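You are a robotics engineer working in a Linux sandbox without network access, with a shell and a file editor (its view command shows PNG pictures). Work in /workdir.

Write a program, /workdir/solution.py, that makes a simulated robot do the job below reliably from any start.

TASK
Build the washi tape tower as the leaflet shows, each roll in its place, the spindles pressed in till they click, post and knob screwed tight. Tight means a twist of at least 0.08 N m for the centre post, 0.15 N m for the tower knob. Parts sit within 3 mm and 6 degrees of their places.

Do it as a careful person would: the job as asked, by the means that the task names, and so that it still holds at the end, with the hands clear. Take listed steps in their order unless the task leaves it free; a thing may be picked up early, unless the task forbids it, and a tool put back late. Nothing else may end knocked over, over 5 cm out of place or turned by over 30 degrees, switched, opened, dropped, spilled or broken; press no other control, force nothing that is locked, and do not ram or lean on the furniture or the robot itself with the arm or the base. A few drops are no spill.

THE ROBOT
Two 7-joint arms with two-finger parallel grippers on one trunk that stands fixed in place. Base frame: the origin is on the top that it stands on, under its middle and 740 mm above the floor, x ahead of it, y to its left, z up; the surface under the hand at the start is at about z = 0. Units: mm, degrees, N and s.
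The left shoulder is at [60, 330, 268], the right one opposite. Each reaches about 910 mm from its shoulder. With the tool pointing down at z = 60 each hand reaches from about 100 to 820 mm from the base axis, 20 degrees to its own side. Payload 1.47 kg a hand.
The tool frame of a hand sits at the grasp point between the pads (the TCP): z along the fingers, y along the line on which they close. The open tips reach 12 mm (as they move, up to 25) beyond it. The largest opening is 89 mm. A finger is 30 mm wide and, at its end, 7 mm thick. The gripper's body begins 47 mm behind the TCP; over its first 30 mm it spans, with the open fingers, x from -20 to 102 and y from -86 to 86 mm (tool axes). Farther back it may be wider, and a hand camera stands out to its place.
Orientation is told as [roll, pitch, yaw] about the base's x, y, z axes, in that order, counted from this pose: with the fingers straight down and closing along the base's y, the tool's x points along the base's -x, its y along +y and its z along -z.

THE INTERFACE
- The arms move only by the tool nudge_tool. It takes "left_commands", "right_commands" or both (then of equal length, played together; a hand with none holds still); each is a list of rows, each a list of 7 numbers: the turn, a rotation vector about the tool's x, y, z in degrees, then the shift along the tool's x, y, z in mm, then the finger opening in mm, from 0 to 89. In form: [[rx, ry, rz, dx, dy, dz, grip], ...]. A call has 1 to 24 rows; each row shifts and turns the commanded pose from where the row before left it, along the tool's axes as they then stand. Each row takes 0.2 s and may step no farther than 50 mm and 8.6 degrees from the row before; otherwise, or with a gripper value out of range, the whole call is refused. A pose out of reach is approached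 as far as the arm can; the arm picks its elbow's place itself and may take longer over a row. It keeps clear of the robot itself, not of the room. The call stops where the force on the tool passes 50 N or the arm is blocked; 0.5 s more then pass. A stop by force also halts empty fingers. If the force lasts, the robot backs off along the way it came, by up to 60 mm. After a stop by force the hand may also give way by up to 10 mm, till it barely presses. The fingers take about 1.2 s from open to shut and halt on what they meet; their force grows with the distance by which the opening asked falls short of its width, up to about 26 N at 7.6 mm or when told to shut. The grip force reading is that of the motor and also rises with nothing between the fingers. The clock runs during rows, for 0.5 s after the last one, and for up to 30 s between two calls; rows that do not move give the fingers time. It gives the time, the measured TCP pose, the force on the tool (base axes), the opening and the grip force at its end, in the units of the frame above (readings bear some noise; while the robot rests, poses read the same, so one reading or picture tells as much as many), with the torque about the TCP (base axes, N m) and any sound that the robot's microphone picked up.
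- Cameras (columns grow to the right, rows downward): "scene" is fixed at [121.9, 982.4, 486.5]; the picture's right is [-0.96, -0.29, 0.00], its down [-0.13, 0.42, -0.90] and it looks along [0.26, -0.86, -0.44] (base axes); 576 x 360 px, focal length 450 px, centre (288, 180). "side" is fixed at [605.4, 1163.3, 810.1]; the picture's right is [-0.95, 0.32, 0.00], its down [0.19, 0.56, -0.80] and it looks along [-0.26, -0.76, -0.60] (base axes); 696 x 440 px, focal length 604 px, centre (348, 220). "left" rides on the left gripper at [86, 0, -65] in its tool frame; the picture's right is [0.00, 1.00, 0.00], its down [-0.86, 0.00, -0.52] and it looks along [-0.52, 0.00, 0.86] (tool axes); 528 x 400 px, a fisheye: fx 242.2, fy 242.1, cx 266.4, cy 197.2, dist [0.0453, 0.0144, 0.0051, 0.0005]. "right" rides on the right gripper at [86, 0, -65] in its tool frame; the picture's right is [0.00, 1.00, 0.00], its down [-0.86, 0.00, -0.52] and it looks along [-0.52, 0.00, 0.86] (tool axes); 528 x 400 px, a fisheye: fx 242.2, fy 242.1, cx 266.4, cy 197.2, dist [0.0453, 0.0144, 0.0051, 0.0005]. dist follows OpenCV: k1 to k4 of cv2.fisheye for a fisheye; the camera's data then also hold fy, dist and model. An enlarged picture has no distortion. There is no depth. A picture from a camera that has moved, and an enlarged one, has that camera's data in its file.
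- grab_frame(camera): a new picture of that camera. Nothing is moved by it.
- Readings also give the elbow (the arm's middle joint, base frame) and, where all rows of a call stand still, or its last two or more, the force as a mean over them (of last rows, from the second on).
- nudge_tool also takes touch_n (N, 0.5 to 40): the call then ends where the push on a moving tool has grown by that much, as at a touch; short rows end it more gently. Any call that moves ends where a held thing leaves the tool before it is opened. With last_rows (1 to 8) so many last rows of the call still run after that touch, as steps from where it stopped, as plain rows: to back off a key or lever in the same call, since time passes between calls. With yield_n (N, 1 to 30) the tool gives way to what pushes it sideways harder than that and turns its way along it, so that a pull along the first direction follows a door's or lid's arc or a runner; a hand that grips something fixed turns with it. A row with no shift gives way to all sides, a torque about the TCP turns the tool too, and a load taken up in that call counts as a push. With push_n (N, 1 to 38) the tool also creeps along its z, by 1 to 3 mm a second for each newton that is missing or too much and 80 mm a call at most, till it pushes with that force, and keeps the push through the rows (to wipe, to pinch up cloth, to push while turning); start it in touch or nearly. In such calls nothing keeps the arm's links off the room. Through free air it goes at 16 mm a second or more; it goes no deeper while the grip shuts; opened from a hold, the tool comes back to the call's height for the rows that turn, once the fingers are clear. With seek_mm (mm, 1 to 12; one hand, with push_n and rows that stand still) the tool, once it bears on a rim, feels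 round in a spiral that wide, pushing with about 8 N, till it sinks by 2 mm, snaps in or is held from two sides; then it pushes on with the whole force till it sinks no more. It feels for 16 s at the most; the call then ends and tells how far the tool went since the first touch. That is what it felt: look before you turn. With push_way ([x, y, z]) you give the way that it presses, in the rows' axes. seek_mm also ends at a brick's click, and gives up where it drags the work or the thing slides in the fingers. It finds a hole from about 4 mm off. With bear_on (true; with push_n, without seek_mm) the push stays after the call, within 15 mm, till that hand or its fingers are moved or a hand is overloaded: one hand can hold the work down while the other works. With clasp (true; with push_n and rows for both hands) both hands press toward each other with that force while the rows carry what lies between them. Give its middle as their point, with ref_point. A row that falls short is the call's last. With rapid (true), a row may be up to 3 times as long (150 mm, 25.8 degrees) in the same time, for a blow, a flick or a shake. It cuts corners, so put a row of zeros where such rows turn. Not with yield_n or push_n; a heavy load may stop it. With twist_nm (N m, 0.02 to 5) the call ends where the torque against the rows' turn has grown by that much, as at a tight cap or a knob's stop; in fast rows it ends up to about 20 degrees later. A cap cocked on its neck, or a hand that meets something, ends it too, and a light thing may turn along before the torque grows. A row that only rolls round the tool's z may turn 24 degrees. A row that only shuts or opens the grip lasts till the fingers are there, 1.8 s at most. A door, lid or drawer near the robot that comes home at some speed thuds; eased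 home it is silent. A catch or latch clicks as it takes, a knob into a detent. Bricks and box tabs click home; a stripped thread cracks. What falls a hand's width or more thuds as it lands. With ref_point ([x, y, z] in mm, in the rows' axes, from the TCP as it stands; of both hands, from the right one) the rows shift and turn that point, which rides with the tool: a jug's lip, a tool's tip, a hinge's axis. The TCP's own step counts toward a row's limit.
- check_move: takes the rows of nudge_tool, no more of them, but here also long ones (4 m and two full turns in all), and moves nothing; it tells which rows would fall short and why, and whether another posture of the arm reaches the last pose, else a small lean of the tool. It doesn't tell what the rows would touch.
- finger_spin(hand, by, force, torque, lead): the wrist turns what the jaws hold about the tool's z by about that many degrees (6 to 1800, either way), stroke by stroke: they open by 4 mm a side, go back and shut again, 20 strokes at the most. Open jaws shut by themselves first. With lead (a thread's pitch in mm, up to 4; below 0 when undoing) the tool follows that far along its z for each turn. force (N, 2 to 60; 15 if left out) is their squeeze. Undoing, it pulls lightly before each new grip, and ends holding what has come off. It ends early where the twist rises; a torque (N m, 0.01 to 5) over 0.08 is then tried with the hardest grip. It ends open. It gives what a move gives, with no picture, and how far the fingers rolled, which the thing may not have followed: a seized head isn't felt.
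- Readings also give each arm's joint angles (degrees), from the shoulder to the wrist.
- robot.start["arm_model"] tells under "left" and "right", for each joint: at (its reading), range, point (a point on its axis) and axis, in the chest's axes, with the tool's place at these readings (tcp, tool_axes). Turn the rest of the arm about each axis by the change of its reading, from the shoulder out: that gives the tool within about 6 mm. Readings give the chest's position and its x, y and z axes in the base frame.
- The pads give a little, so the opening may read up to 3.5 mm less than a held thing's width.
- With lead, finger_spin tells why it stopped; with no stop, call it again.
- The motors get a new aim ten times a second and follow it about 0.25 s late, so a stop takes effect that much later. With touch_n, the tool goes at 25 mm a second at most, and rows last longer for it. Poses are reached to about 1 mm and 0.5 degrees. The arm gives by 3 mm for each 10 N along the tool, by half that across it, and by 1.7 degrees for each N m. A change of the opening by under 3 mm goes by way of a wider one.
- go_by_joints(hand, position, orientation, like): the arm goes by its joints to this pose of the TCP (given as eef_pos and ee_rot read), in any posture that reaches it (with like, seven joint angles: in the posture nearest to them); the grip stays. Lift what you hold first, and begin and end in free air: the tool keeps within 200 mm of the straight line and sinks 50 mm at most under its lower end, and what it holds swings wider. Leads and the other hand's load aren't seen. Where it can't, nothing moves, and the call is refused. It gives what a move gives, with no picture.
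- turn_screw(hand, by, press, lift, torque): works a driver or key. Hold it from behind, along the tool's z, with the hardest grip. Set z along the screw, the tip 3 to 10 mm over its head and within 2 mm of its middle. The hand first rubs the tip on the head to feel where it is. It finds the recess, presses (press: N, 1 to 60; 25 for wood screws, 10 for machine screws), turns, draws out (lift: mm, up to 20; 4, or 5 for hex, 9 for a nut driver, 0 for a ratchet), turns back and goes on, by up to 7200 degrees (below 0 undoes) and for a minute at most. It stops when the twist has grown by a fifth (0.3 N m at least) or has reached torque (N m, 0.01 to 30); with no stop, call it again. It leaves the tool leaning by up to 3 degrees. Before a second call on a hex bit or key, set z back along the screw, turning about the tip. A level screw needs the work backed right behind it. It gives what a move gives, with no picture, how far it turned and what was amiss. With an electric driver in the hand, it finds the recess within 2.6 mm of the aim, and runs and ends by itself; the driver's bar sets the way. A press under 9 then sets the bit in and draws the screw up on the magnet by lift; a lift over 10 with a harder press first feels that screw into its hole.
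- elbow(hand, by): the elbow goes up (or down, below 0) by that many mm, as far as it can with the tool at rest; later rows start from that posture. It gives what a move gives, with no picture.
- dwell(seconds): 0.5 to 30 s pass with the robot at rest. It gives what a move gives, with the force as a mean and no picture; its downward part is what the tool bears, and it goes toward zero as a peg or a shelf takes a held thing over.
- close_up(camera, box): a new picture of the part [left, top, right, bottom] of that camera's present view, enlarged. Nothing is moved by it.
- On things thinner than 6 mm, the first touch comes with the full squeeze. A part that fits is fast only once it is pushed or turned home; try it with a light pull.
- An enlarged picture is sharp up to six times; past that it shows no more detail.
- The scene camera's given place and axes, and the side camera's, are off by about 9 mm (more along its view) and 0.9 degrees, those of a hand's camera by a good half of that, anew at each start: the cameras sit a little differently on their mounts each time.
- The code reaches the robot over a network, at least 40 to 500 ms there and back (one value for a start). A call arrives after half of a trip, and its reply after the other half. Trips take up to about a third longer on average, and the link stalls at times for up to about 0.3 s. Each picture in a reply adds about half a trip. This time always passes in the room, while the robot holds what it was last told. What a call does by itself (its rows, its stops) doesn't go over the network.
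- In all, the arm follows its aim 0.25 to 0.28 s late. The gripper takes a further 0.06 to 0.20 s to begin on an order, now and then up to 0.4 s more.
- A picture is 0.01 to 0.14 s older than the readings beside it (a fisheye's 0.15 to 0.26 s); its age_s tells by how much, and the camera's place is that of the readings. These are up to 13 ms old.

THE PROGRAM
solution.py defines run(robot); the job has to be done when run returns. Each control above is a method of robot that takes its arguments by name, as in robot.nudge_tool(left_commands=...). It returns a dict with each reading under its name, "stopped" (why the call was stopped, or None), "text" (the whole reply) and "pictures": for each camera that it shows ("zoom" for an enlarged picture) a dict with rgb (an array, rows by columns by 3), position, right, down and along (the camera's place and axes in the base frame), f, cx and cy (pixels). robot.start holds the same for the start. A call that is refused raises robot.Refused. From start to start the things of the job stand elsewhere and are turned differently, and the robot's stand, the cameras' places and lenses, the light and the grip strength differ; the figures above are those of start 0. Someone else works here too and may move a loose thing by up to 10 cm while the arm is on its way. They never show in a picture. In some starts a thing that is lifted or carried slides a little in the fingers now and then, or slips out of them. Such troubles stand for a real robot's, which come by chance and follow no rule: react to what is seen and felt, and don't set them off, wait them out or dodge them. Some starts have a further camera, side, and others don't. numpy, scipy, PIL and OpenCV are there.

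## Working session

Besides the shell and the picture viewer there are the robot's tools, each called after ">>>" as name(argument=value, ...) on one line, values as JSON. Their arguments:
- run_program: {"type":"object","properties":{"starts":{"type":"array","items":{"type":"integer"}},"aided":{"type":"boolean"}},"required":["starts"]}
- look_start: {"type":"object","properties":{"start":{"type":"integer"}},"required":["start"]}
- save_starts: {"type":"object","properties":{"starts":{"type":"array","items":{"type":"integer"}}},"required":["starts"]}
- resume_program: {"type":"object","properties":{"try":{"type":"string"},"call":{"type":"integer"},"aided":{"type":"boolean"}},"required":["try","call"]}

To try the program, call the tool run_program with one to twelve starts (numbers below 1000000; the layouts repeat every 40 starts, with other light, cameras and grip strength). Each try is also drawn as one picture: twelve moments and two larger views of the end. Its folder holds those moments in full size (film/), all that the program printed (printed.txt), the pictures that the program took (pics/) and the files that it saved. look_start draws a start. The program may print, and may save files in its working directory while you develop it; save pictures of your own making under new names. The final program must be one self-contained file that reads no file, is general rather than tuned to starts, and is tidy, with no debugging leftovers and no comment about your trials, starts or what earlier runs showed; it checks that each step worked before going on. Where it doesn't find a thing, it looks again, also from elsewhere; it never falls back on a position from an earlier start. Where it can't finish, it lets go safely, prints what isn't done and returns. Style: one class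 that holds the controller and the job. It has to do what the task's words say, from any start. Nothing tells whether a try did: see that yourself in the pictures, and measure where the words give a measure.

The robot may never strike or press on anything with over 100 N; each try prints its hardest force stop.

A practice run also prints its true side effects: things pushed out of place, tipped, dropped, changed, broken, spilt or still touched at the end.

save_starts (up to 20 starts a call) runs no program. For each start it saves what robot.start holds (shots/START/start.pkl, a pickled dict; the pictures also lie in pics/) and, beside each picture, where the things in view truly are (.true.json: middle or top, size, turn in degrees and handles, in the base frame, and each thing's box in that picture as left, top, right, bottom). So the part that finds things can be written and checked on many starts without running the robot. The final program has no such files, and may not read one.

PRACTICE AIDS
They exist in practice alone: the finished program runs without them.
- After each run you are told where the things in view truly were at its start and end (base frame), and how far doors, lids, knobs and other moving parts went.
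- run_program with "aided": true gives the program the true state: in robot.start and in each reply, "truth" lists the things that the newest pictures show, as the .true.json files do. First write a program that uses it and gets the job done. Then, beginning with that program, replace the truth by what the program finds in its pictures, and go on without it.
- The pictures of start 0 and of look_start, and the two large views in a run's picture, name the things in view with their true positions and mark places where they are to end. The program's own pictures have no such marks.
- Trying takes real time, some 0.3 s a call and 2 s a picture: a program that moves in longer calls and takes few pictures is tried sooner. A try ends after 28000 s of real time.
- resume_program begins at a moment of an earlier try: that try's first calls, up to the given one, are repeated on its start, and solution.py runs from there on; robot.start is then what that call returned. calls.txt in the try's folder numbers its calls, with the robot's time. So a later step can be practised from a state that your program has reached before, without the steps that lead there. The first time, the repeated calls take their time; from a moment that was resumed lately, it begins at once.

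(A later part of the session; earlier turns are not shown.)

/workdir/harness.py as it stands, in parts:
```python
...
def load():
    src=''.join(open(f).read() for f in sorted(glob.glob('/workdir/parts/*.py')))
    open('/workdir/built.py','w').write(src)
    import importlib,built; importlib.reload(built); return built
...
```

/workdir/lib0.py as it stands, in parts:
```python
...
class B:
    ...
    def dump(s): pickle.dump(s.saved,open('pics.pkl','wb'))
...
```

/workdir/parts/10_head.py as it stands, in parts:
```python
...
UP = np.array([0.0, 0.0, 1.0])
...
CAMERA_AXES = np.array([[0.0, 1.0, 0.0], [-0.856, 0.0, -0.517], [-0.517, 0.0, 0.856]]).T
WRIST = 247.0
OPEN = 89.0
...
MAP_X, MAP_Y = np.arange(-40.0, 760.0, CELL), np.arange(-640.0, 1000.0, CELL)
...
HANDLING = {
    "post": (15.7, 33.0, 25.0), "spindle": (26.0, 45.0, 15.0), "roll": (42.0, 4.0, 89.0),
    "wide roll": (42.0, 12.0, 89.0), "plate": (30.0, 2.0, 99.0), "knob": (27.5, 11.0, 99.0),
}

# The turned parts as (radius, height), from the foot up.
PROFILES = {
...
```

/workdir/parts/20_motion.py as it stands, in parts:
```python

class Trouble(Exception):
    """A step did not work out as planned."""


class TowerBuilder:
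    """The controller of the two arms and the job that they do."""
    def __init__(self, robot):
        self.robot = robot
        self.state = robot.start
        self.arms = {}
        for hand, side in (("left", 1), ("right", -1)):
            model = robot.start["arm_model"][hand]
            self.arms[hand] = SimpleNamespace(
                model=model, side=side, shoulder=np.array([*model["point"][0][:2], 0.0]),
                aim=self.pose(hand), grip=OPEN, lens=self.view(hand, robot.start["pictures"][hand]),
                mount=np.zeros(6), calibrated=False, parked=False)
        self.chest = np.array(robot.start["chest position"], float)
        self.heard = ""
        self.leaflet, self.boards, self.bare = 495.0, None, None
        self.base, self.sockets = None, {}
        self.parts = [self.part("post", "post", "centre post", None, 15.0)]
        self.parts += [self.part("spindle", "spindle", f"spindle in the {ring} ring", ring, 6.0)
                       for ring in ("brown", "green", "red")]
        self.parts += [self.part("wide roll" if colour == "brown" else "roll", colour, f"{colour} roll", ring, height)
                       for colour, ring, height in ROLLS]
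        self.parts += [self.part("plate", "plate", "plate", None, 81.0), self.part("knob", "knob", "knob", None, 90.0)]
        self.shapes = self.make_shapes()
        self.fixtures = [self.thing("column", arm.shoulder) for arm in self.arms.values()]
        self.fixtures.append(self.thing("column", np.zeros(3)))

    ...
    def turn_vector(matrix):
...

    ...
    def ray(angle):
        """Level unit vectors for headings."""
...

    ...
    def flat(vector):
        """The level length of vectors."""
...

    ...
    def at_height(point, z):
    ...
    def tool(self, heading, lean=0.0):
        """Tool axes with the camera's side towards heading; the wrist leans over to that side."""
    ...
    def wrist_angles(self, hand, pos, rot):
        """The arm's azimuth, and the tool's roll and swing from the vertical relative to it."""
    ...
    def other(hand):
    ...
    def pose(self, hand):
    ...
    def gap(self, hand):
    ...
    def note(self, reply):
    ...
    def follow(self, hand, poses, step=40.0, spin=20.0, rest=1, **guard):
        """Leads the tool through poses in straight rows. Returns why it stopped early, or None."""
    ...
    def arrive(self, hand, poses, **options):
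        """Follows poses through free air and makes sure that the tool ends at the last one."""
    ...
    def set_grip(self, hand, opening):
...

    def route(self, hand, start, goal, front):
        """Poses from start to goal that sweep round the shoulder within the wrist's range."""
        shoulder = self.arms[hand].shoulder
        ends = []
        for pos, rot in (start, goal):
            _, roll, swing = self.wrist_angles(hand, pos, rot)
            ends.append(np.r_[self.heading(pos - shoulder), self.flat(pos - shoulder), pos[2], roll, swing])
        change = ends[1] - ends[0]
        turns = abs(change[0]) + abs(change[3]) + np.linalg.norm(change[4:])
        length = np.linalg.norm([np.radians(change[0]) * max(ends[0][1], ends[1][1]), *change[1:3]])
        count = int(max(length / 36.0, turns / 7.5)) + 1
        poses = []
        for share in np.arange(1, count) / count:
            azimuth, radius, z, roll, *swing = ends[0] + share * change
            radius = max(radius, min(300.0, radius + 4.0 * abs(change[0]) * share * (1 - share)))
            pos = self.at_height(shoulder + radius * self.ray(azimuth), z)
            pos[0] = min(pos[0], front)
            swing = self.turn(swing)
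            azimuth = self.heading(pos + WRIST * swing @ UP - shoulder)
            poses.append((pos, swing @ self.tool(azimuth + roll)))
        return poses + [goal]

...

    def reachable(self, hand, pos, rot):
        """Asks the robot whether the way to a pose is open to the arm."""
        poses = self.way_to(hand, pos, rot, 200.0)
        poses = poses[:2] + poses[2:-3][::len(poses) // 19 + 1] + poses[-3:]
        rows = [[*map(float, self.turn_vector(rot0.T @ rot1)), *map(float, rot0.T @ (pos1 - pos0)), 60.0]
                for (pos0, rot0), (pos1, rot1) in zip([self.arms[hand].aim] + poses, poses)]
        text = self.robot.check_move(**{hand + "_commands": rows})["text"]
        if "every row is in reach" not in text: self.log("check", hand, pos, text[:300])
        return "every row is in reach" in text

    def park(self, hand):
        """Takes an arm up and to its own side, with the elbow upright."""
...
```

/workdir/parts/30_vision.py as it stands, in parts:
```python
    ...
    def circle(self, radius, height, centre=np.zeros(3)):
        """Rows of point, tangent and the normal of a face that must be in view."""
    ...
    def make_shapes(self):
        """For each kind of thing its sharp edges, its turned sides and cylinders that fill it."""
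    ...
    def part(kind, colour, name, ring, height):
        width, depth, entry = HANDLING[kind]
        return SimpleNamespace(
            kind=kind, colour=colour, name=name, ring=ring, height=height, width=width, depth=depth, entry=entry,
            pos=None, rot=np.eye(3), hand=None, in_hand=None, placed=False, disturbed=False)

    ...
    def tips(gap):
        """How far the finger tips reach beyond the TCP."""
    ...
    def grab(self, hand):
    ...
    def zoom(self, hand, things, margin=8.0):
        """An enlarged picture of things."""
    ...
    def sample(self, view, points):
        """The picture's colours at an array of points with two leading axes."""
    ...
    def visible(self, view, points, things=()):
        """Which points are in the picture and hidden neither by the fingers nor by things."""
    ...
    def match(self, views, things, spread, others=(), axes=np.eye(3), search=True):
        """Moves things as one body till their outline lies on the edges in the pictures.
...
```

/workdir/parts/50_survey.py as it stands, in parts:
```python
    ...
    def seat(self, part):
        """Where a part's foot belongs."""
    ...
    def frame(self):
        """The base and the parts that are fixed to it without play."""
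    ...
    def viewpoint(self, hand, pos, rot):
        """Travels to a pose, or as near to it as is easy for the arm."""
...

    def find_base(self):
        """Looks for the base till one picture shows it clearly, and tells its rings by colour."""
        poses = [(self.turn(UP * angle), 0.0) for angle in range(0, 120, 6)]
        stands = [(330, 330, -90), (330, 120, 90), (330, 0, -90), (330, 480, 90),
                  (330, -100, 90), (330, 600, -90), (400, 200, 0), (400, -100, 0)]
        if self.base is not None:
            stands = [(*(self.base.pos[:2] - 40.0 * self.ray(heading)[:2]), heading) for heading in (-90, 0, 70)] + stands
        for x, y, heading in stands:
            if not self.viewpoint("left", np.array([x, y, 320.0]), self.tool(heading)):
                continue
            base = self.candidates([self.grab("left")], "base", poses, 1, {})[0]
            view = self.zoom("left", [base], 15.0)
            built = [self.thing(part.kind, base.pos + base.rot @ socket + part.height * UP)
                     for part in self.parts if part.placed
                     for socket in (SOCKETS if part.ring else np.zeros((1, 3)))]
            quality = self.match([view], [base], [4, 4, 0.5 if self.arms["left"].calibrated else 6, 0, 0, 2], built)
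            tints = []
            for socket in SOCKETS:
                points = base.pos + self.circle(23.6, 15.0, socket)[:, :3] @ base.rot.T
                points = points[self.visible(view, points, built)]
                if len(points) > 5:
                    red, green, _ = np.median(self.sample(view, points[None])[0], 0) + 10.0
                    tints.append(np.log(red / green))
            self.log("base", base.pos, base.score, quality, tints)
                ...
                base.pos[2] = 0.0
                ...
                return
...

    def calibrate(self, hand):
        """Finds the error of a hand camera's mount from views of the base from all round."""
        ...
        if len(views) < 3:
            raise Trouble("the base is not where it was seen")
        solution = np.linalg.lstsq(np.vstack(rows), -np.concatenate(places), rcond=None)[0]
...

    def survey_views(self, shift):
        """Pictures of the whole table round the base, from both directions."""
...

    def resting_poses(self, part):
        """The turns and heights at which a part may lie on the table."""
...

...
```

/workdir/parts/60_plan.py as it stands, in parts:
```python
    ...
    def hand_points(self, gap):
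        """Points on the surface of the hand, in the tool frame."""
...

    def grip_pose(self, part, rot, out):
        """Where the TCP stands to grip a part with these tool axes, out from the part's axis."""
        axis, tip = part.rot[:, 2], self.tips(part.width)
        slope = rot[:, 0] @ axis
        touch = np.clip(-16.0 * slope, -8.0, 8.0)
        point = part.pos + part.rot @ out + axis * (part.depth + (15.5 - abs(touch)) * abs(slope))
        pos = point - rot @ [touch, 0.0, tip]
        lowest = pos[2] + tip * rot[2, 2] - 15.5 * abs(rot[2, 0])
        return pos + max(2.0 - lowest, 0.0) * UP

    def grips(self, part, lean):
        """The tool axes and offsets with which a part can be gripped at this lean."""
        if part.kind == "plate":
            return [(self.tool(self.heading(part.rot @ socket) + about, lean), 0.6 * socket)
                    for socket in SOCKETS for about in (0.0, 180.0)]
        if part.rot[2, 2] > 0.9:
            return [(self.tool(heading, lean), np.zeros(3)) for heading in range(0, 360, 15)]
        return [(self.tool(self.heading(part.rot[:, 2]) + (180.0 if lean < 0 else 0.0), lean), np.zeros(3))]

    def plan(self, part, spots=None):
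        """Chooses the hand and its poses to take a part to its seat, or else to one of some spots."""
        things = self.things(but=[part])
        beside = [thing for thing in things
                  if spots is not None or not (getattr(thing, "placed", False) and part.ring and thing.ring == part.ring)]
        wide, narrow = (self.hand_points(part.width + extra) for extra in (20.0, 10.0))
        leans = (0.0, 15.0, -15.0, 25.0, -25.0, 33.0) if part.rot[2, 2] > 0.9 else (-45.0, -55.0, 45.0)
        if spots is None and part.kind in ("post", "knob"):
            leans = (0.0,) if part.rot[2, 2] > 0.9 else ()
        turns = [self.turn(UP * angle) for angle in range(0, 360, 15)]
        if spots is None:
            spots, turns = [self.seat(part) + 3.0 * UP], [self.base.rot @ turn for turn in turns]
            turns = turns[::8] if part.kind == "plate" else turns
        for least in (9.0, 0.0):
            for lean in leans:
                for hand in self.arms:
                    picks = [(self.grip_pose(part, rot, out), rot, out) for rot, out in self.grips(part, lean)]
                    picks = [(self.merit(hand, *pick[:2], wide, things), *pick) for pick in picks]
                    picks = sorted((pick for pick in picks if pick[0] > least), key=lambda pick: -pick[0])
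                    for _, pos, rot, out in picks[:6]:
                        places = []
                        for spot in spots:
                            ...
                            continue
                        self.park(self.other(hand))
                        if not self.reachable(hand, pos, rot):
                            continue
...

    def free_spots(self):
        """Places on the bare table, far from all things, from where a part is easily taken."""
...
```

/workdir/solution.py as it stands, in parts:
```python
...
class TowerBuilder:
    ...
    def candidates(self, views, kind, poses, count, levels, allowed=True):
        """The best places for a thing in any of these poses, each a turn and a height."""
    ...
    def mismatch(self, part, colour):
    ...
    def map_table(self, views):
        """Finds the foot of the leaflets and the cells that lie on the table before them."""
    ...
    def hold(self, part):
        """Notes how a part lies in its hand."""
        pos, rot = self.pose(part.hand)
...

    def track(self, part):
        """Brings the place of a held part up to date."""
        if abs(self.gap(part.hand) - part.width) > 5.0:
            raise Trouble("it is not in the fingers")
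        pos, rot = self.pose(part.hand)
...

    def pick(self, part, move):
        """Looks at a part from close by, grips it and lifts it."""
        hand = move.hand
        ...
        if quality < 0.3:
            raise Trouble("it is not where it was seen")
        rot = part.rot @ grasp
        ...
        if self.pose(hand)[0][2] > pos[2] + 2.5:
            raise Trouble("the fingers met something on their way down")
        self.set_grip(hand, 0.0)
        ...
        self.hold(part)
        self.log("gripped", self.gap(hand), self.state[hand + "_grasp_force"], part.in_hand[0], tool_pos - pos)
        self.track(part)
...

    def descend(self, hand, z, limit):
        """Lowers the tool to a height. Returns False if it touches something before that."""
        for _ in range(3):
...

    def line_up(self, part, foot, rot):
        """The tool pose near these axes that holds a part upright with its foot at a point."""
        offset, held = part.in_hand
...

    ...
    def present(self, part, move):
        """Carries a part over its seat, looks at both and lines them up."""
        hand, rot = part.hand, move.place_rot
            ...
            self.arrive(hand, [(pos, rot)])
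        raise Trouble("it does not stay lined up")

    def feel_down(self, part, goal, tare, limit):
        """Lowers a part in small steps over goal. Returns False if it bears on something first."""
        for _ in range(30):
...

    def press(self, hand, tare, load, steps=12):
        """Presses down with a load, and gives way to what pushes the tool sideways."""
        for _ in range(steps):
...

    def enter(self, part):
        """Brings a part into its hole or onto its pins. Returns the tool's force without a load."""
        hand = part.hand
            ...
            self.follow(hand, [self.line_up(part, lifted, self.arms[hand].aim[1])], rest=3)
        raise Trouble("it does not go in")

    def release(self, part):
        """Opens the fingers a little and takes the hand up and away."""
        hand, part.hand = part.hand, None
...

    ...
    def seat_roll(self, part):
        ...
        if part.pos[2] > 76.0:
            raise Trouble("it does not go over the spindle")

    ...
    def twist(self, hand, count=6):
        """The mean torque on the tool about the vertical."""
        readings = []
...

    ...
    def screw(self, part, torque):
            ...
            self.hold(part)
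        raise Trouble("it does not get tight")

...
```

```bash
cd /workdir && cp -r parts parts_v1 && python3 - <<'E'
import re
def sub(p,a,b,n=1):
    s=open(p).read(); assert a in s,(p,a); open(p,'w').write(s.replace(a,b) if n==0 else s.replace(a,b,n))
sub('parts/10_head.py','''class Trouble(Exception):
    """A step did not work out as planned."""


''','') if 'class Trouble' in open('parts/10_head.py').read() else sub('parts/20_motion.py','''class Trouble(Exception):
    """A step did not work out as planned."""


''','')
for f in ['20_motion','50_survey']:
    sub(f'parts/{f}.py','Trouble(','RuntimeError(',0)

# ---- motion: keep the whole hand before the leaflets
s=open('parts/20_motion.py').read()
a=s.index('    def route(self'); b=s.index('    def reachable')
s=s[:a]+'''    def keep_back(self, pos, rot):
        """The nearest pose at which the hand and its load stay in front of the leaning leaflets."""
        corners = np.array([[112, 15, -65], [112, -15, -65], [-55, 0, -82], [0, 92, -44], [0, -92, -44],
                            [60, 0, 40], [-60, 0, 40], [0, 45, 70], [0, -45, 70], [0, 0, -WRIST]])
        beyond = ((pos + corners @ rot.T) @ [1.0, 0.0, -0.55]).max() - self.leaflet + 15.0
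        return pos - [max(beyond, pos[0] - self.leaflet - 30.0, 0.0), 0.0, 0.0], rot

    def route(self, hand, start, goal):
        """Poses from start to goal that sweep round the shoulder within the wrist's range."""
        shoulder = self.arms[hand].shoulder
        ends = []
        for pos, rot in (start, goal):
            _, roll, swing = self.wrist_angles(hand, pos, rot)
            ends.append(np.r_[self.heading(pos - shoulder), self.flat(pos - shoulder), pos[2], roll, swing])
        change = ends[1] - ends[0]
        turns = abs(change[0]) + abs(change[3]) + np.linalg.norm(change[4:])
        length = np.linalg.norm([np.radians(change[0]) * max(ends[0][1], ends[1][1]), *change[1:3]])
        count = int(max(length / 36.0, turns / 7.5)) + 1
        poses = []
        for share in np.arange(1, count) / count:
            azimuth, radius, z, roll, *swing = ends[0] + share * change
            radius = max(radius, min(300.0, radius + 4.0 * abs(change[0]) * share * (1 - share)))
            pos = self.at_height(shoulder + radius * self.ray(azimuth), z)
            swing = self.turn(swing)
            azimuth = self.heading(pos + WRIST * swing @ UP - shoulder)
            poses.append(self.keep_back(pos, swing @ self.tool(azimuth + roll)))
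        return poses + [goal]

    def way_to(self, hand, pos, rot, height):
        """Poses that rise, cross the table in front of the leaflets and come down at a pose."""
        ends = []
        for end_pos, end_rot in (self.arms[hand].aim, (pos, rot)):
            high = self.at_height(end_pos, max(end_pos[2], height))
            ends.append([(high, end_rot), self.keep_back(high, end_rot)])
        return ends[0] + self.route(hand, ends[0][1], ends[1][1]) + [ends[1][0], (pos, rot)]

    def travel(self, hand, pos, rot, height=190.0):
        """Goes to a pose over the top of all things, with the other arm out of the way."""
        self.park(self.other(hand))
        self.arms[hand].parked, self.hand = False, hand
        self.arrive(hand, self.way_to(hand, pos, rot, height))

'''+s[b:]
s=s.replace("poses = self.way_to(hand, pos, rot, 200.0)","self.park(self.other(hand))\n        poses = self.way_to(hand, pos, rot, 190.0)")
s=s.replace('''        self.heard = ""\n''','''        self.hand, self.heard = "left", ""\n''')
open('parts/20_motion.py','w').write(s)

sub('parts/30_vision.py','pos=None, rot=np.eye(3), hand=None, in_hand=None, placed=False, disturbed=False)',
 'pos=None, rot=np.eye(3), last_seen=None, hand=None, in_hand=None, disturbed=False, placed=False,\n            fast=kind not in ("post", "spindle", "knob"), done=False)')

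# ---- survey
s=open('parts/50_survey.py').read()
s=s.replace('''        self.park(self.other(hand))
        if not self.reachable''','''        if not self.reachable''')
a=s.index('    def find_base'); b=s.index('    def calibrate')
s=s[:a]+'''    def find_base(self, hand):
        """Looks for the base till one picture shows it clearly, and tells its rings by colour."""
        poses = [(self.turn(UP * angle), 0.0) for angle in range(0, 120, 6)]
        stands = [(330, 120, 90), (330, 330, -90), (330, 0, -90), (330, 480, 90),
                  (330, -100, 90), (330, 600, -90), (400, 200, 0), (400, -100, 0)]
        if self.base is not None:
            stands = [(*(self.base.pos - 40.0 * self.ray(heading))[:2], heading) for heading in (-90, 0, 70)] + stands
        for x, y, heading in stands:
            if not self.viewpoint(hand, np.array([x, y, 320.0]), self.tool(heading)):
                continue
            base = self.candidates([self.grab(hand)], "base", poses, 1, {})[0]
            view = self.zoom(hand, [base], 15.0)
            built = [self.thing(part.kind, base.pos + base.rot @ socket + part.height * UP)
                     for part in self.parts if part.placed
                     for socket in (SOCKETS if part.ring else np.zeros((1, 3)))]
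            quality = self.match([view], [base], [4, 4, 0.5 if self.arms[hand].calibrated else 6, 0, 0, 2], built)
            tints = []
            for socket in SOCKETS:
                points = base.pos + self.circle(23.6, 15.0, socket)[:, :3] @ base.rot.T
                points = points[self.visible(view, points, built)]
                if len(points) > 5:
                    red, green, _ = np.median(self.sample(view, points[None])[0], 0) + 10.0
                    tints.append(np.log(red / green))
            self.log("base", base.pos, base.score, quality, tints)
            if quality > 0.5 and len(tints) == 3 and np.diff(np.sort(tints)).min() > 0.15:
                base.pos[2] = 0.0
                self.base, self.sockets = base, dict(zip(("green", "brown", "red"), np.argsort(tints)))
                return
        raise RuntimeError("the base is not to be seen")

'''+s[b:]
a=s.index('    def resting_poses')
s=s[:a]+'''    def resting_poses(self, kind, fallen):
        """Groups of turns and heights at which a kind of part may rest on the table."""
        if kind == "plate":
            return [[(self.turn(UP * angle), 0.0) for angle in range(0, 120, 6)]]
        poses = [[(np.eye(3), 0.0)]]
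        if kind == "post":
            poses.append([(np.eye(3), 4.0)])
        if fallen:
            poses.append([(self.turn(UP * angle) @ LYING, HANDLING[kind][0] / 2.0) for angle in range(0, 360, 10)])
        return poses

    def middle(self, thing):
        return thing.pos + thing.rot[:, 2] * max(solid[4] for solid in self.shapes[thing.kind].solids) / 2.0

    def identify(self, views, centre, reach):
        """Gives each part that is lost, or lay within reach of centre, the place that fits it best."""
        loose = [part for part in self.parts
                 if not part.placed and (part.pos is None or self.flat(part.pos - centre) < reach)]
        x, y = MAP_X[None], MAP_Y[:, None]
        allowed = ((self.bare > 0.35) & (np.hypot(x - self.base.pos[0], y - self.base.pos[1]) > 76.0)
                   & (np.hypot(x - centre[0], y - centre[1]) < reach + 30.0))
        levels, offers, others = {}, [], self.things(but=loose)
        for kind in dict.fromkeys(part.kind for part in loose):
            parts = [part for part in loose if part.kind == kind]
            for poses in self.resting_poses(kind, any(part.disturbed for part in parts)):
                for thing in self.candidates(views, kind, poses, len(parts) + 3, levels, allowed):
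                    near = [view for view in views if self.flat(thing.pos - view.origin) < 1.1 * view.origin[2]]
                    if thing.score < 0.2 or not near:
                        continue
                    spread = [1.5, 1.5, 0, 0, 0, 3 if len(poses) > 1 else 0]
                    merit = thing.score + self.match(near, [thing], spread, others, search=len(poses) > 1)
                    colour = self.colour(near, thing, others)
                    thing.colour = colour
                    offers += [(merit - 0.08 * self.mismatch(part, colour), part, thing) for part in parts]
        settled = [part for part in self.parts if not part.placed and not any(part is other for other in loose)]
        for merit, part, thing in sorted(offers, key=lambda offer: -offer[0]):
            if merit > 0.75 and not any(other is part or self.overlap(thing, other) for other in settled):
                part.pos, part.rot = thing.pos, thing.rot
                settled.append(part)
                self.log("  found", part.name, part.pos, part.rot[:, 2], merit, thing.colour, self.mismatch(part, thing.colour))
        post = self.parts[0]
        if not post.placed and post.pos is not None and post.pos[2] == 4.0:
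            self.fixtures[3:] = [self.thing("holder", self.at_height(post.pos, 0.0))]

    def overlap(self, first, second):
        widths = [70.0 if thing.kind == "plate" else HANDLING[thing.kind][0] for thing in (first, second)]
        return self.flat(self.middle(first) - self.middle(second)) < 0.45 * sum(widths)

    def survey(self):
        """Finds the base and all loose parts; looks again from elsewhere for those it misses."""
        self.set_grip("left", OPEN)
        self.find_base("left")
        if not self.arms["left"].calibrated:
            self.calibrate("left")
        views = []
        for shift in (0.0, 90.0, -90.0):
            views += self.survey_views(shift)
            self.keep("survey", views)
            self.map_table(views)
            self.identify(views, self.base.pos, 1000.0)
            missing = [part for part in self.parts if part.pos is None]
            if not missing:
                return
            for part in missing:
                part.disturbed = True
        self.log("missing", [part.name for part in missing])

    def seek(self, part):
        """Looks for a lost part round the place where it was, then all over the table."""
        part.disturbed, hand, views = True, self.hand, []
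        if part.last_seen is not None and self.arms[hand].calibrated:
            self.set_grip(hand, OPEN)
            azimuth = self.heading(part.last_seen - self.arms[hand].shoulder)
            for roll in (-120.0, 0.0, 120.0):
                pos = self.at_height(part.last_seen + 30.0 * self.ray(azimuth + roll), 250.0)
                if self.viewpoint(hand, *self.keep_back(pos, self.tool(azimuth + roll))):
                    views.append(self.grab(hand))
        if views:
            self.keep("seek", views)
            self.identify(views, part.last_seen, 150.0)
        if part.pos is None:
            self.survey()
        if part.pos is None:
            raise LookupError("it is not to be seen anywhere")

'''
open('parts/50_survey.py','w').write(s)
sub('parts/10_head.py','WRIST = 247.0','LYING = np.array([[0.0, 0.0, 1.0], [0.0, 1.0, 0.0], [-1.0, 0.0, 0.0]])\nWRIST = 247.0')

# ---- planner
s=open('parts/60_plan.py').read()
a=s.index('    def grip_pose'); b=s.index('    def free_spots')
s=s[:a]+'''    def grip_pose(self, part, rot, out):
        """Where the TCP stands to grip a part with these tool axes, out from the part's axis."""
        axis, tip = part.rot[:, 2], self.tips(part.width)
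        slope = rot[:, 0] @ axis
        touch = np.clip(-16.0 * slope, -8.0, 8.0)
        point = part.pos + part.rot @ out + axis * (part.depth + (15.5 - abs(touch)) * abs(slope))
        pos = point - rot @ [touch, 0.0, tip]
        if abs(slope) > 0.95:
            pos = self.middle(part) - (tip - 8.0) * rot[:, 2]
        lowest = pos[2] + tip * rot[2, 2] - 15.5 * abs(rot[2, 0])
        return pos + max(2.0 - lowest, 0.0) * UP

    def grips(self, part, lean):
        """The tool axes and offsets with which a part can be gripped at this lean."""
        if part.kind == "plate":
            return [(self.tool(self.heading(part.rot @ socket) + about, lean), 0.6 * socket)
                    for socket in SOCKETS for about in (0.0, 180.0)]
        if part.rot[2, 2] > 0.9:
            headings = np.arange(0.0, 360.0, 15.0)
        else:
            headings = self.heading(part.rot[:, 2]) + np.array([180.0] if lean else [0.0, 180.0])
        return [(self.tool(heading, lean), np.zeros(3)) for heading in headings]

    def seats(self, part):
        """The poses, alike for its shape, in which a part is brought to its seat."""
        return [self.thing(part.kind, self.seat(part) + 3.0 * UP, self.base.rot @ self.turn(UP * angle))
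                for angle in range(0, 360, 120 if part.kind == "plate" else 15)]

    def stands(self, part):
        """Upright poses of a part on free spots of the table."""
        return [self.thing(part.kind, spot, self.turn(UP * angle))
                for spot in self.free_spots() for angle in range(0, 360, 30)]

    def beds(self, part):
        """Lying poses of a part on free spots, from which a leaning hand can stand it up."""
        beds, cloud, things = [], self.hand_points(part.width + 20.0), self.things(but=[part])
        for spot in self.free_spots():
            for angle in self.heading(spot - self.arms["left"].shoulder) + np.array([-130, -100, -70, 70, 100, 130]):
                bed = SimpleNamespace(**vars(part))
                bed.pos, bed.rot = spot + part.width / 2.0 * UP, self.turn(UP * angle) @ LYING
                bed.pos = bed.pos + self.at_height(spot - self.middle(bed), 0.0)
                rot, out = self.grips(bed, -55.0)[0]
                pos = self.grip_pose(bed, rot, out)
                if self.merit("left", pos, rot, cloud, things) > 6.0 and self.reachable("left", pos, rot):
                    beds.append(bed)
        return beds

    def placing(self, hand, part, in_hand, rests, least=0.0):
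        """The best of some poses for a part that lies like this in a hand, with the tool's axes."""
        cloud, things, options = self.hand_points(part.width + 10.0), self.things(but=[part]), []
        for rest in rests:
            rot = rest.rot @ in_hand[1].T
            pos = rest.pos - rot @ in_hand[0]
            beside = [thing for thing in things if thing is self.base or self.flat(thing.pos - rest.pos) > 5.0]
            options.append((self.merit(hand, pos, rot, cloud, beside), rest, pos, rot))
        for merit, rest, pos, rot in sorted(options, key=lambda option: -option[0])[:4]:
            if merit > least and self.reachable(hand, pos, rot):
                return rest, rot
        return None

    def plan(self, part, rests, leans):
        """Chooses a hand and a grip with which a part can be taken to one of some poses."""
        things, cloud = self.things(but=[part]), self.hand_points(part.width + 20.0)
        for least in (9.0, 0.0):
            for lean in leans:
                for hand in self.arms:
                    picks = [(self.grip_pose(part, rot, out), rot, out) for rot, out in self.grips(part, lean)]
                    picks = [(self.merit(hand, *pick[:2], cloud, things), *pick) for pick in picks]
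                    for merit, pos, rot, out in sorted(picks, key=lambda pick: -pick[0])[:6]:
                        in_hand = rot.T @ (part.pos - pos), rot.T @ part.rot
                        if (merit > least and self.reachable(hand, pos, rot)
                                and self.placing(hand, part, in_hand, rests, least / 3.0)):
                            self.log("plan", part.name, hand, "lean", lean, "heading", self.heading(rot[:, 0]), merit)
                            return hand, rot, out
        return None

'''+s[b:]
open('parts/60_plan.py','w').write(s)
E
cat > parts/70_job.py <<'E'
    # ------------------------------------------------------------------ handling a part

    def hold(self, part):
        """Notes how a part lies in its hand."""
        pos, rot = self.pose(part.hand)
        part.in_hand = rot.T @ (part.pos - pos), rot.T @ part.rot

    def holds(self, part):
        return part.hand is not None and abs(self.gap(part.hand) - part.width) < 5.0

    def track(self, part):
        """Brings the place of a held part up to date."""
        pos, rot = self.pose(part.hand)
        part.pos, part.rot = pos + rot @ part.in_hand[0], rot @ part.in_hand[1]
        if not self.holds(part):
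            raise RuntimeError("it is not in the fingers")

    def descend(self, hand, z, limit):
        """Lowers the tool to a height. Returns False if it touches something before that."""
        tare = self.force(hand)
        for _ in range(4):
            if not self.shift(hand, (z - self.arms[hand].aim[0][2]) * UP, step=5.0, touch_n=limit):
                return True
            self.follow(hand, [], rest=3)
            self.log("touch", self.pose(hand)[0], self.force(hand) - tare)
            if (self.force(hand) - tare)[2] > 1.2:
                break
        return False

    def close_in(self, hand, pos):
        """Lowers the open fingers round a part."""
        self.descend(hand, pos[2] + 6.0, 4.0)
        if self.pose(hand)[0][2] < pos[2] + 9.0:
            self.shift(hand, pos - self.pose(hand)[0], step=3.0, rest=3, touch_n=4.0)
        if self.pose(hand)[0][2] > pos[2] + 2.5:
            raise RuntimeError("the fingers met something on their way down")

    def grip(self, part, hand):
        """Shuts the fingers on a part, which they bring into their middle."""
        self.set_grip(hand, 0.0)
        pos, rot = self.pose(hand)
        part.pos = part.pos - rot[:, 1] * (rot[:, 1] @ (part.pos - pos))
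        part.hand = hand
        self.hold(part)
        self.log("gripped", self.gap(hand), self.state[hand + "_grasp_force"], part.in_hand[0])
        self.track(part)

    def ready(self, hand, opening):
        if not self.arms[hand].calibrated:
            self.set_grip(hand, OPEN)
            self.calibrate(hand)
        self.arms[hand].grip = opening

    def pick(self, part, hand, rot, out):
        """Looks at a part from close by, grips it and lifts it."""
        self.ready(hand, part.width + 20.0)
        grasp, turns = part.rot.T @ rot, part.kind == "plate" or part.rot[2, 2] < 0.9
        self.travel(hand, self.grip_pose(part, rot, out) + 55.0 * UP, rot)
        view, seen = self.zoom(hand, [part], 16.0), self.thing(part.kind, part.pos, part.rot)
        quality = self.match([view], [seen], [3, 3, 0.1, 0, 0, 3 * turns], self.things(but=[part]))
        self.log("pick", part.name, seen.pos, seen.pos - part.pos, "q", quality)
        self.keep("pick", [view], [seen])
        if quality < 0.28:
            raise RuntimeError("it is not where it was seen")
        part.pos, part.rot, rot = self.at_height(seen.pos, part.pos[2]), seen.rot, seen.rot @ grasp
        pos = self.grip_pose(part, rot, out)
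        self.arrive(hand, [(pos + 45.0 * UP, rot)], rest=3)
        self.close_in(hand, pos)
        self.grip(part, hand)
        self.arrive(hand, [(self.arms[hand].aim[0] + 20.0 * UP, rot)], step=7.0, rest=0)

    def line_up(self, part, foot, rot):
        """The tool pose near these axes that holds a part upright with its foot at a point."""
        offset, held = part.in_hand
        if part.kind == "plate":
            turn = self.heading((self.base.rot.T @ rot @ held)[:, 0])
            rot = self.base.rot @ self.turn(UP * 120.0 * np.round(turn / 120.0)) @ held.T
        else:
            tilt = np.degrees(np.cross((rot @ held)[:, 2], UP))
            rot = self.turn(tilt) @ rot if np.linalg.norm(tilt) > 0.5 else rot
        return foot - rot @ offset, rot

    def carry(self, part, rests, rise):
        """Takes a held part to the best of some poses, so much higher. Returns that pose."""
        found = self.placing(part.hand, part, part.in_hand, rests)
        if not found:
            raise RuntimeError("the hand finds no room to set it down")
        rest, rot = found
        self.travel(part.hand, rest.pos + rise * UP - rot @ part.in_hand[0], rot,
                    max(120.0 + np.linalg.norm(part.in_hand[0]), 150.0))
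        self.track(part)
        return rest

    def measure_tower(self, view):
        before = self.base.pos
        self.base.pos = self.at_height(before, 0.0)
        seen = [self.thing(thing.kind, thing.pos, thing.rot) for thing in self.frame()]
        quality = self.match([view], seen, [2.5, 2.5, 0.2, 0, 0, 2], self.things(but=self.frame()))
        self.log("  tower", seen[0].pos, seen[0].pos - before, self.heading(seen[0].rot[:, 0]), "q", quality)
        self.base_lost = quality < 0.4
        if self.base_lost:
            raise RuntimeError("the base is not where it was seen")
        self.base.pos, self.base.rot = seen[0].pos, seen[0].rot

    def measure_held(self, view, part):
        """Finds how a part really lies in the fingers, in which it may have slid or turned."""
        self.track(part)
        others, best = self.things(but=[part]), None
        for spread in ([0.7, 0.4, 0.05, 0.2, 0.4, 0.5], [3, 0.4, 3, 0.2, 3, 0.5], [7, 0.4, 7, 0.2, 8, 0.5]):
            seen = self.thing(part.kind, part.pos, part.rot)
            spread[5] *= part.kind == "plate"
            quality = self.match([view], [seen], spread, others, view.tool[1])
            if best is None or quality > best[0] + 0.04:
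                best = quality, seen
            self.log("     try", view.tool[1].T @ (seen.pos - part.pos), self.turn_vector(view.tool[1].T @ seen.rot @ part.rot.T @ view.tool[1]), quality)
        if best[0] > 0.3:
            part.pos, part.rot = best[1].pos, best[1].rot
            self.hold(part)

    def present(self, part):
        """Carries a part over its seat, looks at both and lines them up."""
        hand = part.hand
        self.carry(part, self.seats(part), part.entry + 17.0 - part.height)
        for _ in range(4):
            self.track(part)
            view = self.zoom(hand, [self.base, part])
            self.keep("present", [view], [part] + self.frame())
            self.measure_held(view, part)
            self.measure_tower(view)
            pos, rot = self.line_up(part, self.at_height(self.seat(part), part.entry + 20.0), self.arms[hand].aim[1])
            if np.linalg.norm(pos - self.arms[hand].aim[0]) < 4.0:
                self.arrive(hand, [(pos - 14.0 * UP, rot)], step=6.0, rest=3)
                return
            self.arrive(hand, [(pos, rot)])
        raise RuntimeError("it does not stay lined up")

    def feel_down(self, part, goal, tare):
        """Lowers a part in small steps over goal. Returns False if it bears on something first."""
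        for _ in range(30):
            self.track(part)
            force = self.force(part.hand) - tare
            self.log("     ", part.pos - goal, force)
            if force[2] > 2.2:
                return False
            if part.pos[2] < goal[2] + 0.3:
                return True
            self.shift(part.hand, np.clip((goal - part.pos) * [0.8, 0.8, 1.0], -1.6, 1.6), rest=3)
        return False

    def press(self, hand, tare, load, steps=12):
        """Presses down with a load, and gives way to what pushes the tool sideways."""
        for _ in range(steps):
            force = self.force(hand) - tare
            self.log("     press", self.pose(hand)[0], force, self.heard)
            if abs(force[2] - load) < 1.0 + 0.12 * load and self.flat(force) < 1.5 + 0.45 * load:
                return
            self.shift(hand, np.clip((force - load * UP) * [0.13, 0.13, 0.33], -2.0, 2.0), rest=3)

    def enter(self, part):
        """Brings a part into its hole or onto its pins. Returns the tool's force without a load."""
        hand = part.hand
        tare = self.force(hand)
        floor = 85.0 if part.kind == "plate" else part.entry - 3.0
        for attempt in range(14):
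            aside = (0.0 if attempt < 3 else 0.6 if attempt < 8 else 1.1) * self.ray(attempt * 144.0)
            if self.feel_down(part, self.at_height(self.seat(part) + aside, floor), tare) or part.pos[2] < floor + 1.2:
                return tare
            view = self.zoom(hand, [self.base, part])
            self.keep("contact", [view], [part] + self.frame())
            self.measure_tower(view)
            self.measure_held(view, part)
            self.log("contact", part.pos - self.seat(part), part.entry - part.height)
            self.shift(hand, 4.0 * UP, rest=0)
            lifted = self.at_height(self.seat(part), part.pos[2] + 3.0)
            self.follow(hand, [self.line_up(part, lifted, self.arms[hand].aim[1])], rest=3)
        raise RuntimeError("it does not go in")

    def rise(self, hand):
        pos, rot = self.arms[hand].aim
        self.follow(hand, [(pos + 16.0 * UP, rot)], step=8.0, rest=0)
        self.arrive(hand, [(self.at_height(pos, max(pos[2] + 50.0, 160.0)), rot)])

    def release(self, part):
        """Opens the fingers a little and takes the hand up and away."""
        hand, part.hand = part.hand, None
        self.set_grip(hand, part.width + 10.0)
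        self.rise(hand)

    def put_down(self, part, rests):
        """Sets a held part down on the table."""
        hand = part.hand
        rest = self.carry(part, rests, 40.0)
        self.measure_held(self.zoom(hand, [part], 16.0), part)
        pos, rot = self.arms[hand].aim
        if rest.rot[2, 2] > 0.9 and part.kind != "plate":
            pos, rot = self.line_up(part, rest.pos + 40.0 * UP, rot)
        self.arrive(hand, [(pos - 15.0 * UP, rot)], rest=3)
        tare = self.force(hand)
        self.descend(hand, pos[2] - 38.0, 3.0)
        self.press(hand, tare, 2.5, 6)
        self.press(hand, tare, 0.5, 3)
        self.track(part)
        self.log("put down", part.name, part.pos - rest.pos, part.rot[:, 2])
        part.pos, part.rot = self.at_height(part.pos, rest.pos[2]), rest.rot
        self.release(part)

    # ------------------------------------------------------------------ the steps of the job

    def take(self, part):
        """Picks a part up so that it can be fitted; stands it up or moves it first where need be."""
        for _ in range(4):
            if part.pos is None:
                self.seek(part)
            if part.rot[2, 2] > 0.9:
                ways = [(self.seats, LEANS), (self.stands, LEANS)]
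            else:
                ways = [(self.stands, (-45.0, -55.0)), (self.beds, (0.0,))]
            for poses, leans in ways:
                rests = poses(part)
                grip = self.plan(part, rests, leans)
                if grip:
                    break
            else:
                raise RuntimeError("no hand gets at it")
            self.pick(part, *grip)
            if poses == self.seats:
                return
            self.put_down(part, rests)
        raise RuntimeError("no hand can take it to its seat")

    def insert(self, part):
        """Sets a held part onto its seat and lets go."""
        hand, self.heard = part.hand, ""
        self.present(part)
        if "roll" in part.kind:
            self.track(part)
            self.shift(hand, self.at_height(self.seat(part) - part.pos, -3.0), rest=3)
            self.track(part)
            self.descend(hand, max(part.height + self.pose(hand)[0][2] - part.pos[2] + 0.5, 45.0), 3.0)
            self.track(part)
            if part.pos[2] > 74.0:
                raise RuntimeError("it does not go over the spindle")
        else:
            tare = self.enter(part)
            if part.kind == "spindle":
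                self.click(part, tare)
            else:
                self.press(hand, tare, 3.0, 8)
            self.press(hand, tare, 0.0)
            self.track(part)
        self.log("seated", part.pos - self.seat(part), self.heard)
        part.placed = True
        self.release(part)

    def click(self, part, tare):
        """Presses a spindle down till it is heard to snap in."""
        for load in (5.0, 9.0, 14.0):
            self.press(part.hand, tare, load)
            part.fast = "snap" in self.heard or "click" in self.heard
            if part.fast:
                return

    def twist(self, hand, count):
        """The mean torque on the tool about the vertical."""
        readings = []
        for _ in range(count):
            self.note(self.robot.dwell(seconds=0.5))
            readings.append(self.state[hand + "_moment"][2])
        return np.mean(readings)

    def spin(self, hand, angle, **options):
        """Rolls the upright tool clockwise, as seen from above."""
        pos, rot = self.arms[hand].aim
        return self.follow(hand, [(pos, rot @ self.turn(UP * angle * share)) for share in (1 / 3, 2 / 3, 1)], **options)

    def reach_for(self, part, roll):
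        """Takes hold of a part on its seat from straight above. Returns the force without a load."""
        for hand, arm in self.arms.items():
            rot = self.tool(self.heading(self.seat(part) - arm.shoulder) + roll)
            standing = SimpleNamespace(**vars(part))
            if self.reachable(hand, self.grip_pose(standing, rot, np.zeros(3)), rot):
                break
        else:
            raise RuntimeError("no hand can get straight over it")
        self.ready(hand, part.width + 12.0)
        self.travel(hand, self.grip_pose(standing, rot, np.zeros(3)) + 55.0 * UP, rot)
        standing.pos = self.inspect(part).pos
        standing.pos[:2] = self.seat(part)[:2]
        self.close_in(hand, self.grip_pose(standing, rot, np.zeros(3)))
        tare = self.force(hand)
        self.grip(part, hand)
        self.follow(hand, [], rest=3)
        return tare

    def screw(self, part):
        """Screws a part down, stroke by stroke, till the twist that the task asks for is felt."""
        torque, load = TIGHT[part.kind]
        tare, hand, snug = self.reach_for(part, 140.0), part.hand, False
        for stroke in range(16):
            if snug:
                for step in range(10):
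                    self.press(hand, tare, load)
                    self.spin(hand, 9.0, spin=3.0, rest=3)
                    twist = self.twist(hand, 5)
                    self.log("   tighten", twist, self.force(hand) - tare, self.pose(hand)[0], self.heard)
                    if step > 0 and twist < 0.4 * torque:
                        break
                    part.fast |= twist > torque + 0.02
                snug = False
            else:
                self.press(hand, tare, load)
                snug = bool(self.spin(hand, 280.0, rest=0, twist_nm=0.055))
            self.log("stroke", stroke, self.pose(hand)[0], self.force(hand) - tare, self.wrist_angles(hand, *self.pose(hand))[1], snug, self.heard)
            self.follow(hand, [(self.pose(hand)[0], self.arms[hand].aim[1])], rest=0)
            self.base.pos = self.at_height(self.pose(hand)[0], 0.0)
            if part.fast:
                return
            self.set_grip(hand, part.width + 9.0)
            self.spin(hand, self.wrist_angles(hand, *self.arms[hand].aim)[1] - 140.0, rest=3)
            tare = self.force(hand)
            self.set_grip(hand, 0.0)
            if not self.holds(part):
                raise RuntimeError("it is not in the fingers")
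        raise RuntimeError("it does not get tight")

    def fasten(self, part):
        if part.kind == "spindle":
            tare, self.heard = self.reach_for(part, 0.0), ""
            self.click(part, tare)
            self.press(part.hand, tare, 0.0)
        else:
            self.screw(part)
        self.release(part)

    def inspect(self, part):
        """Finds a part on the tower in a new picture."""
        view = self.zoom(self.hand, self.frame() + [part])
        self.measure_tower(view)
        seen = self.thing(part.kind, self.seat(part) + (0.0 if part.fast else 3.0) * UP, self.base.rot)
        play = 1.2 if "roll" in part.kind else 0.3
        seen.quality = self.match([view], [seen], [play, play, 2, 0, 0, 0], self.things(but=[part]))
        self.keep("inspect", [view], [seen] + self.frame())
        self.log("inspect", part.name, seen.pos - self.seat(part), "q", seen.quality)
        return seen

    def recover(self, part):
        """Gets the hand into free air after a mishap and notes what has become of the part."""
        hand = self.hand
        if self.holds(part) and not part.placed:
            self.rise(hand)
        else:
            if part.hand is not None:
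                part.pos = self.pose(hand)[0]
            part.hand = None
            self.set_grip(hand, max(self.gap(hand), min(self.gap(hand) + 10.0, OPEN)))
            self.rise(hand)
            if not part.placed and part.pos is not None:
                part.last_seen, part.pos = part.pos, None
        if self.base_lost:
            self.find_base(hand)
            self.base_lost = False

    def fit(self, part):
        """Does one step of the leaflet, and tries again where something goes amiss."""
        troubled, failures = False, 0
        for _ in range(10):
            try:
                self.checkpoint()
                if troubled:
                    self.recover(part)
                    troubled, failures = False, failures + 1
                if part.hand and failures % 2 == 0:
                    self.put_down(part, self.stands(part))
                if not part.placed:
                    if not part.hand:
                        self.take(part)
                    self.insert(part)
                if not part.fast:
                    self.checkpoint()
                    self.fasten(part)
                self.inspect(part)
                part.done = True
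                return
            except RuntimeError as trouble:
                print(f"{part.name}: {trouble}")
                self.log("TROUBLE", part.name, trouble, self.pose(self.hand)[0], self.gap(self.hand), self.heard)
                troubled = True
        raise LookupError("it could not be fitted")

    def build(self):
        if self.base is None:
            self.park("right")
            self.park("left")
            self.survey()
        for part in self.parts:
            if not part.done:
                self.fit(part)
        self.park("left")
        self.park("right")
E
python3 - <<'E'
def sub(p,a,b):
    s=open(p).read(); assert a in s,(p,a); open(p,'w').write(s.replace(a,b,1))
sub('/workdir/parts/10_head.py','# The turned parts as','''# The leans of the hand that are tried for a part, in this order.
LEANS = (0.0, 15.0, -15.0, 25.0, -25.0, 33.0)
# The twist in N m at which a part is tight, and the load in N that keeps the base from turning.
TIGHT = {"post": (0.08, 5.5), "knob": (0.15, 7.0)}

# The turned parts as''')
sub('/workdir/parts/20_motion.py','self.base, self.sockets = None, {}','self.base, self.base_lost, self.sockets = None, False, {}')
E
cat > parts/90_debug.py <<'E'

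    def log(self, *items):
        def show(item):
            if isinstance(item, (np.ndarray, list)) and len(item) and not isinstance(item[0], str):
                return "[" + " ".join(f"{v:.2f}" for v in item) + "]"
            return f"{item:.3f}" if isinstance(item, (float, np.floating)) else str(item)
        with open("log.txt", "a") as file:
            print(f"{self.state['time']:.0f}", *map(show, items), file=file)

    def keep(self, tag, views, things=()):
        import copy
        import pickle
        bare = [SimpleNamespace(**{k: v for k, v in vars(view).items() if k not in ("smooth", "plan")}) for view in views]
        for view in bare:
            view.rgb = cv2.imencode(".jpg", np.ascontiguousarray(view.rgb), [cv2.IMWRITE_JPEG_QUALITY, 97, cv2.IMWRITE_JPEG_SAMPLING_FACTOR, cv2.IMWRITE_JPEG_SAMPLING_FACTOR_444])[1]
        with open("kept.pkl", "ab") as file:
            pickle.dump(dict(tag=tag, time=self.state["time"], views=bare, things=copy.deepcopy(list(things)), base=self.base,
                             parts=self.parts, sockets=self.sockets, fixtures=self.fixtures,
                             mount={h: a.mount for h, a in self.arms.items()}), file)

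    def checkpoint(self):
        import pickle
        import zlib
        state = {k: v for k, v in vars(self).items() if k not in ("robot", "shapes", "state", "bare", "arms")}
        state["state"] = {k: v for k, v in self.state.items() if k not in ("pictures", "arm_model")}
        state["bare"] = None if self.bare is None else (self.bare * 50).astype(np.uint8)
        state["arms"] = {h: SimpleNamespace(**vars(a)) for h, a in self.arms.items()}
        for arm in state["arms"].values():
            arm.lens = SimpleNamespace(**{**vars(arm.lens), "rgb": np.zeros(arm.lens.rgb.shape, np.uint8)})
        with open("states.pkl", "ab") as file:
            pickle.dump((self.robot.count, zlib.compress(pickle.dumps(state))), file)
        self.log("checkpoint", self.robot.count)


class Counter:
    def __init__(self, robot, count=0):
        self.robot, self.count, self.start, self.Refused = robot, count, robot.start, robot.Refused

    def __getattr__(self, name):
        def call(**options):
            self.count += 1
            return getattr(self.robot, name)(**options)
        return call


RESUME = None


def run(robot):
    import base64
    import pickle
    import zlib
    if RESUME is None:
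        builder = TowerBuilder(Counter(robot))
    else:
        builder = TowerBuilder.__new__(TowerBuilder)
        vars(builder).update(pickle.loads(zlib.decompress(base64.b64decode(RESUME[1]))))
        builder.robot, builder.shapes = Counter(robot, RESUME[0]), builder.make_shapes()
        builder.bare = builder.bare.astype(np.float32) / 50
        builder.log("resumed", robot.start.get("time"))
        exec(RESUME[2], globals(), dict(self=builder))
    builder.build()
E
cat > mk.py <<'E'
"""mk.py [run_dir call [code]] : builds solution.py, optionally resuming from a checkpoint"""
import sys,glob,pickle,base64
src=''.join(open(f).read() for f in sorted(glob.glob('/workdir/parts/*.py')))
if len(sys.argv)>2:
    f=open(f'/workdir/runs/{sys.argv[1]}/states.pkl','rb'); got=None
    while True:
        try: n,blob=pickle.load(f)
        except EOFError: break
        if n==int(sys.argv[2]): got=blob
    assert got
    code=sys.argv[3] if len(sys.argv)>3 else ''
    if code.endswith('.py'): code=open(code).read()
    src=src.replace('RESUME = None',f'RESUME = ({sys.argv[2]}, {base64.b64encode(got)!r}, {code!r})')
open('/workdir/solution.py','w').write(src)
compile(src,'solution.py','exec'); print(len(src))
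E
python3 mk.py; python3 -m pyflakes solution.py 2>&1 | head; tail -8 runs/016_start0/calls.txt; grep -c check_move runs/016_start0/calls.txt
```

```text
75766
python3.13: No module named pyflakes
494 989.6 s nudge_tool
495 991.4 s nudge_tool
496 991.9 s close_up
497 993.2 s check_move
498 993.7 s check_move
499 999.6 s nudge_tool
500 1002.7 s nudge_tool
501 1003.2 s close_up
34
```

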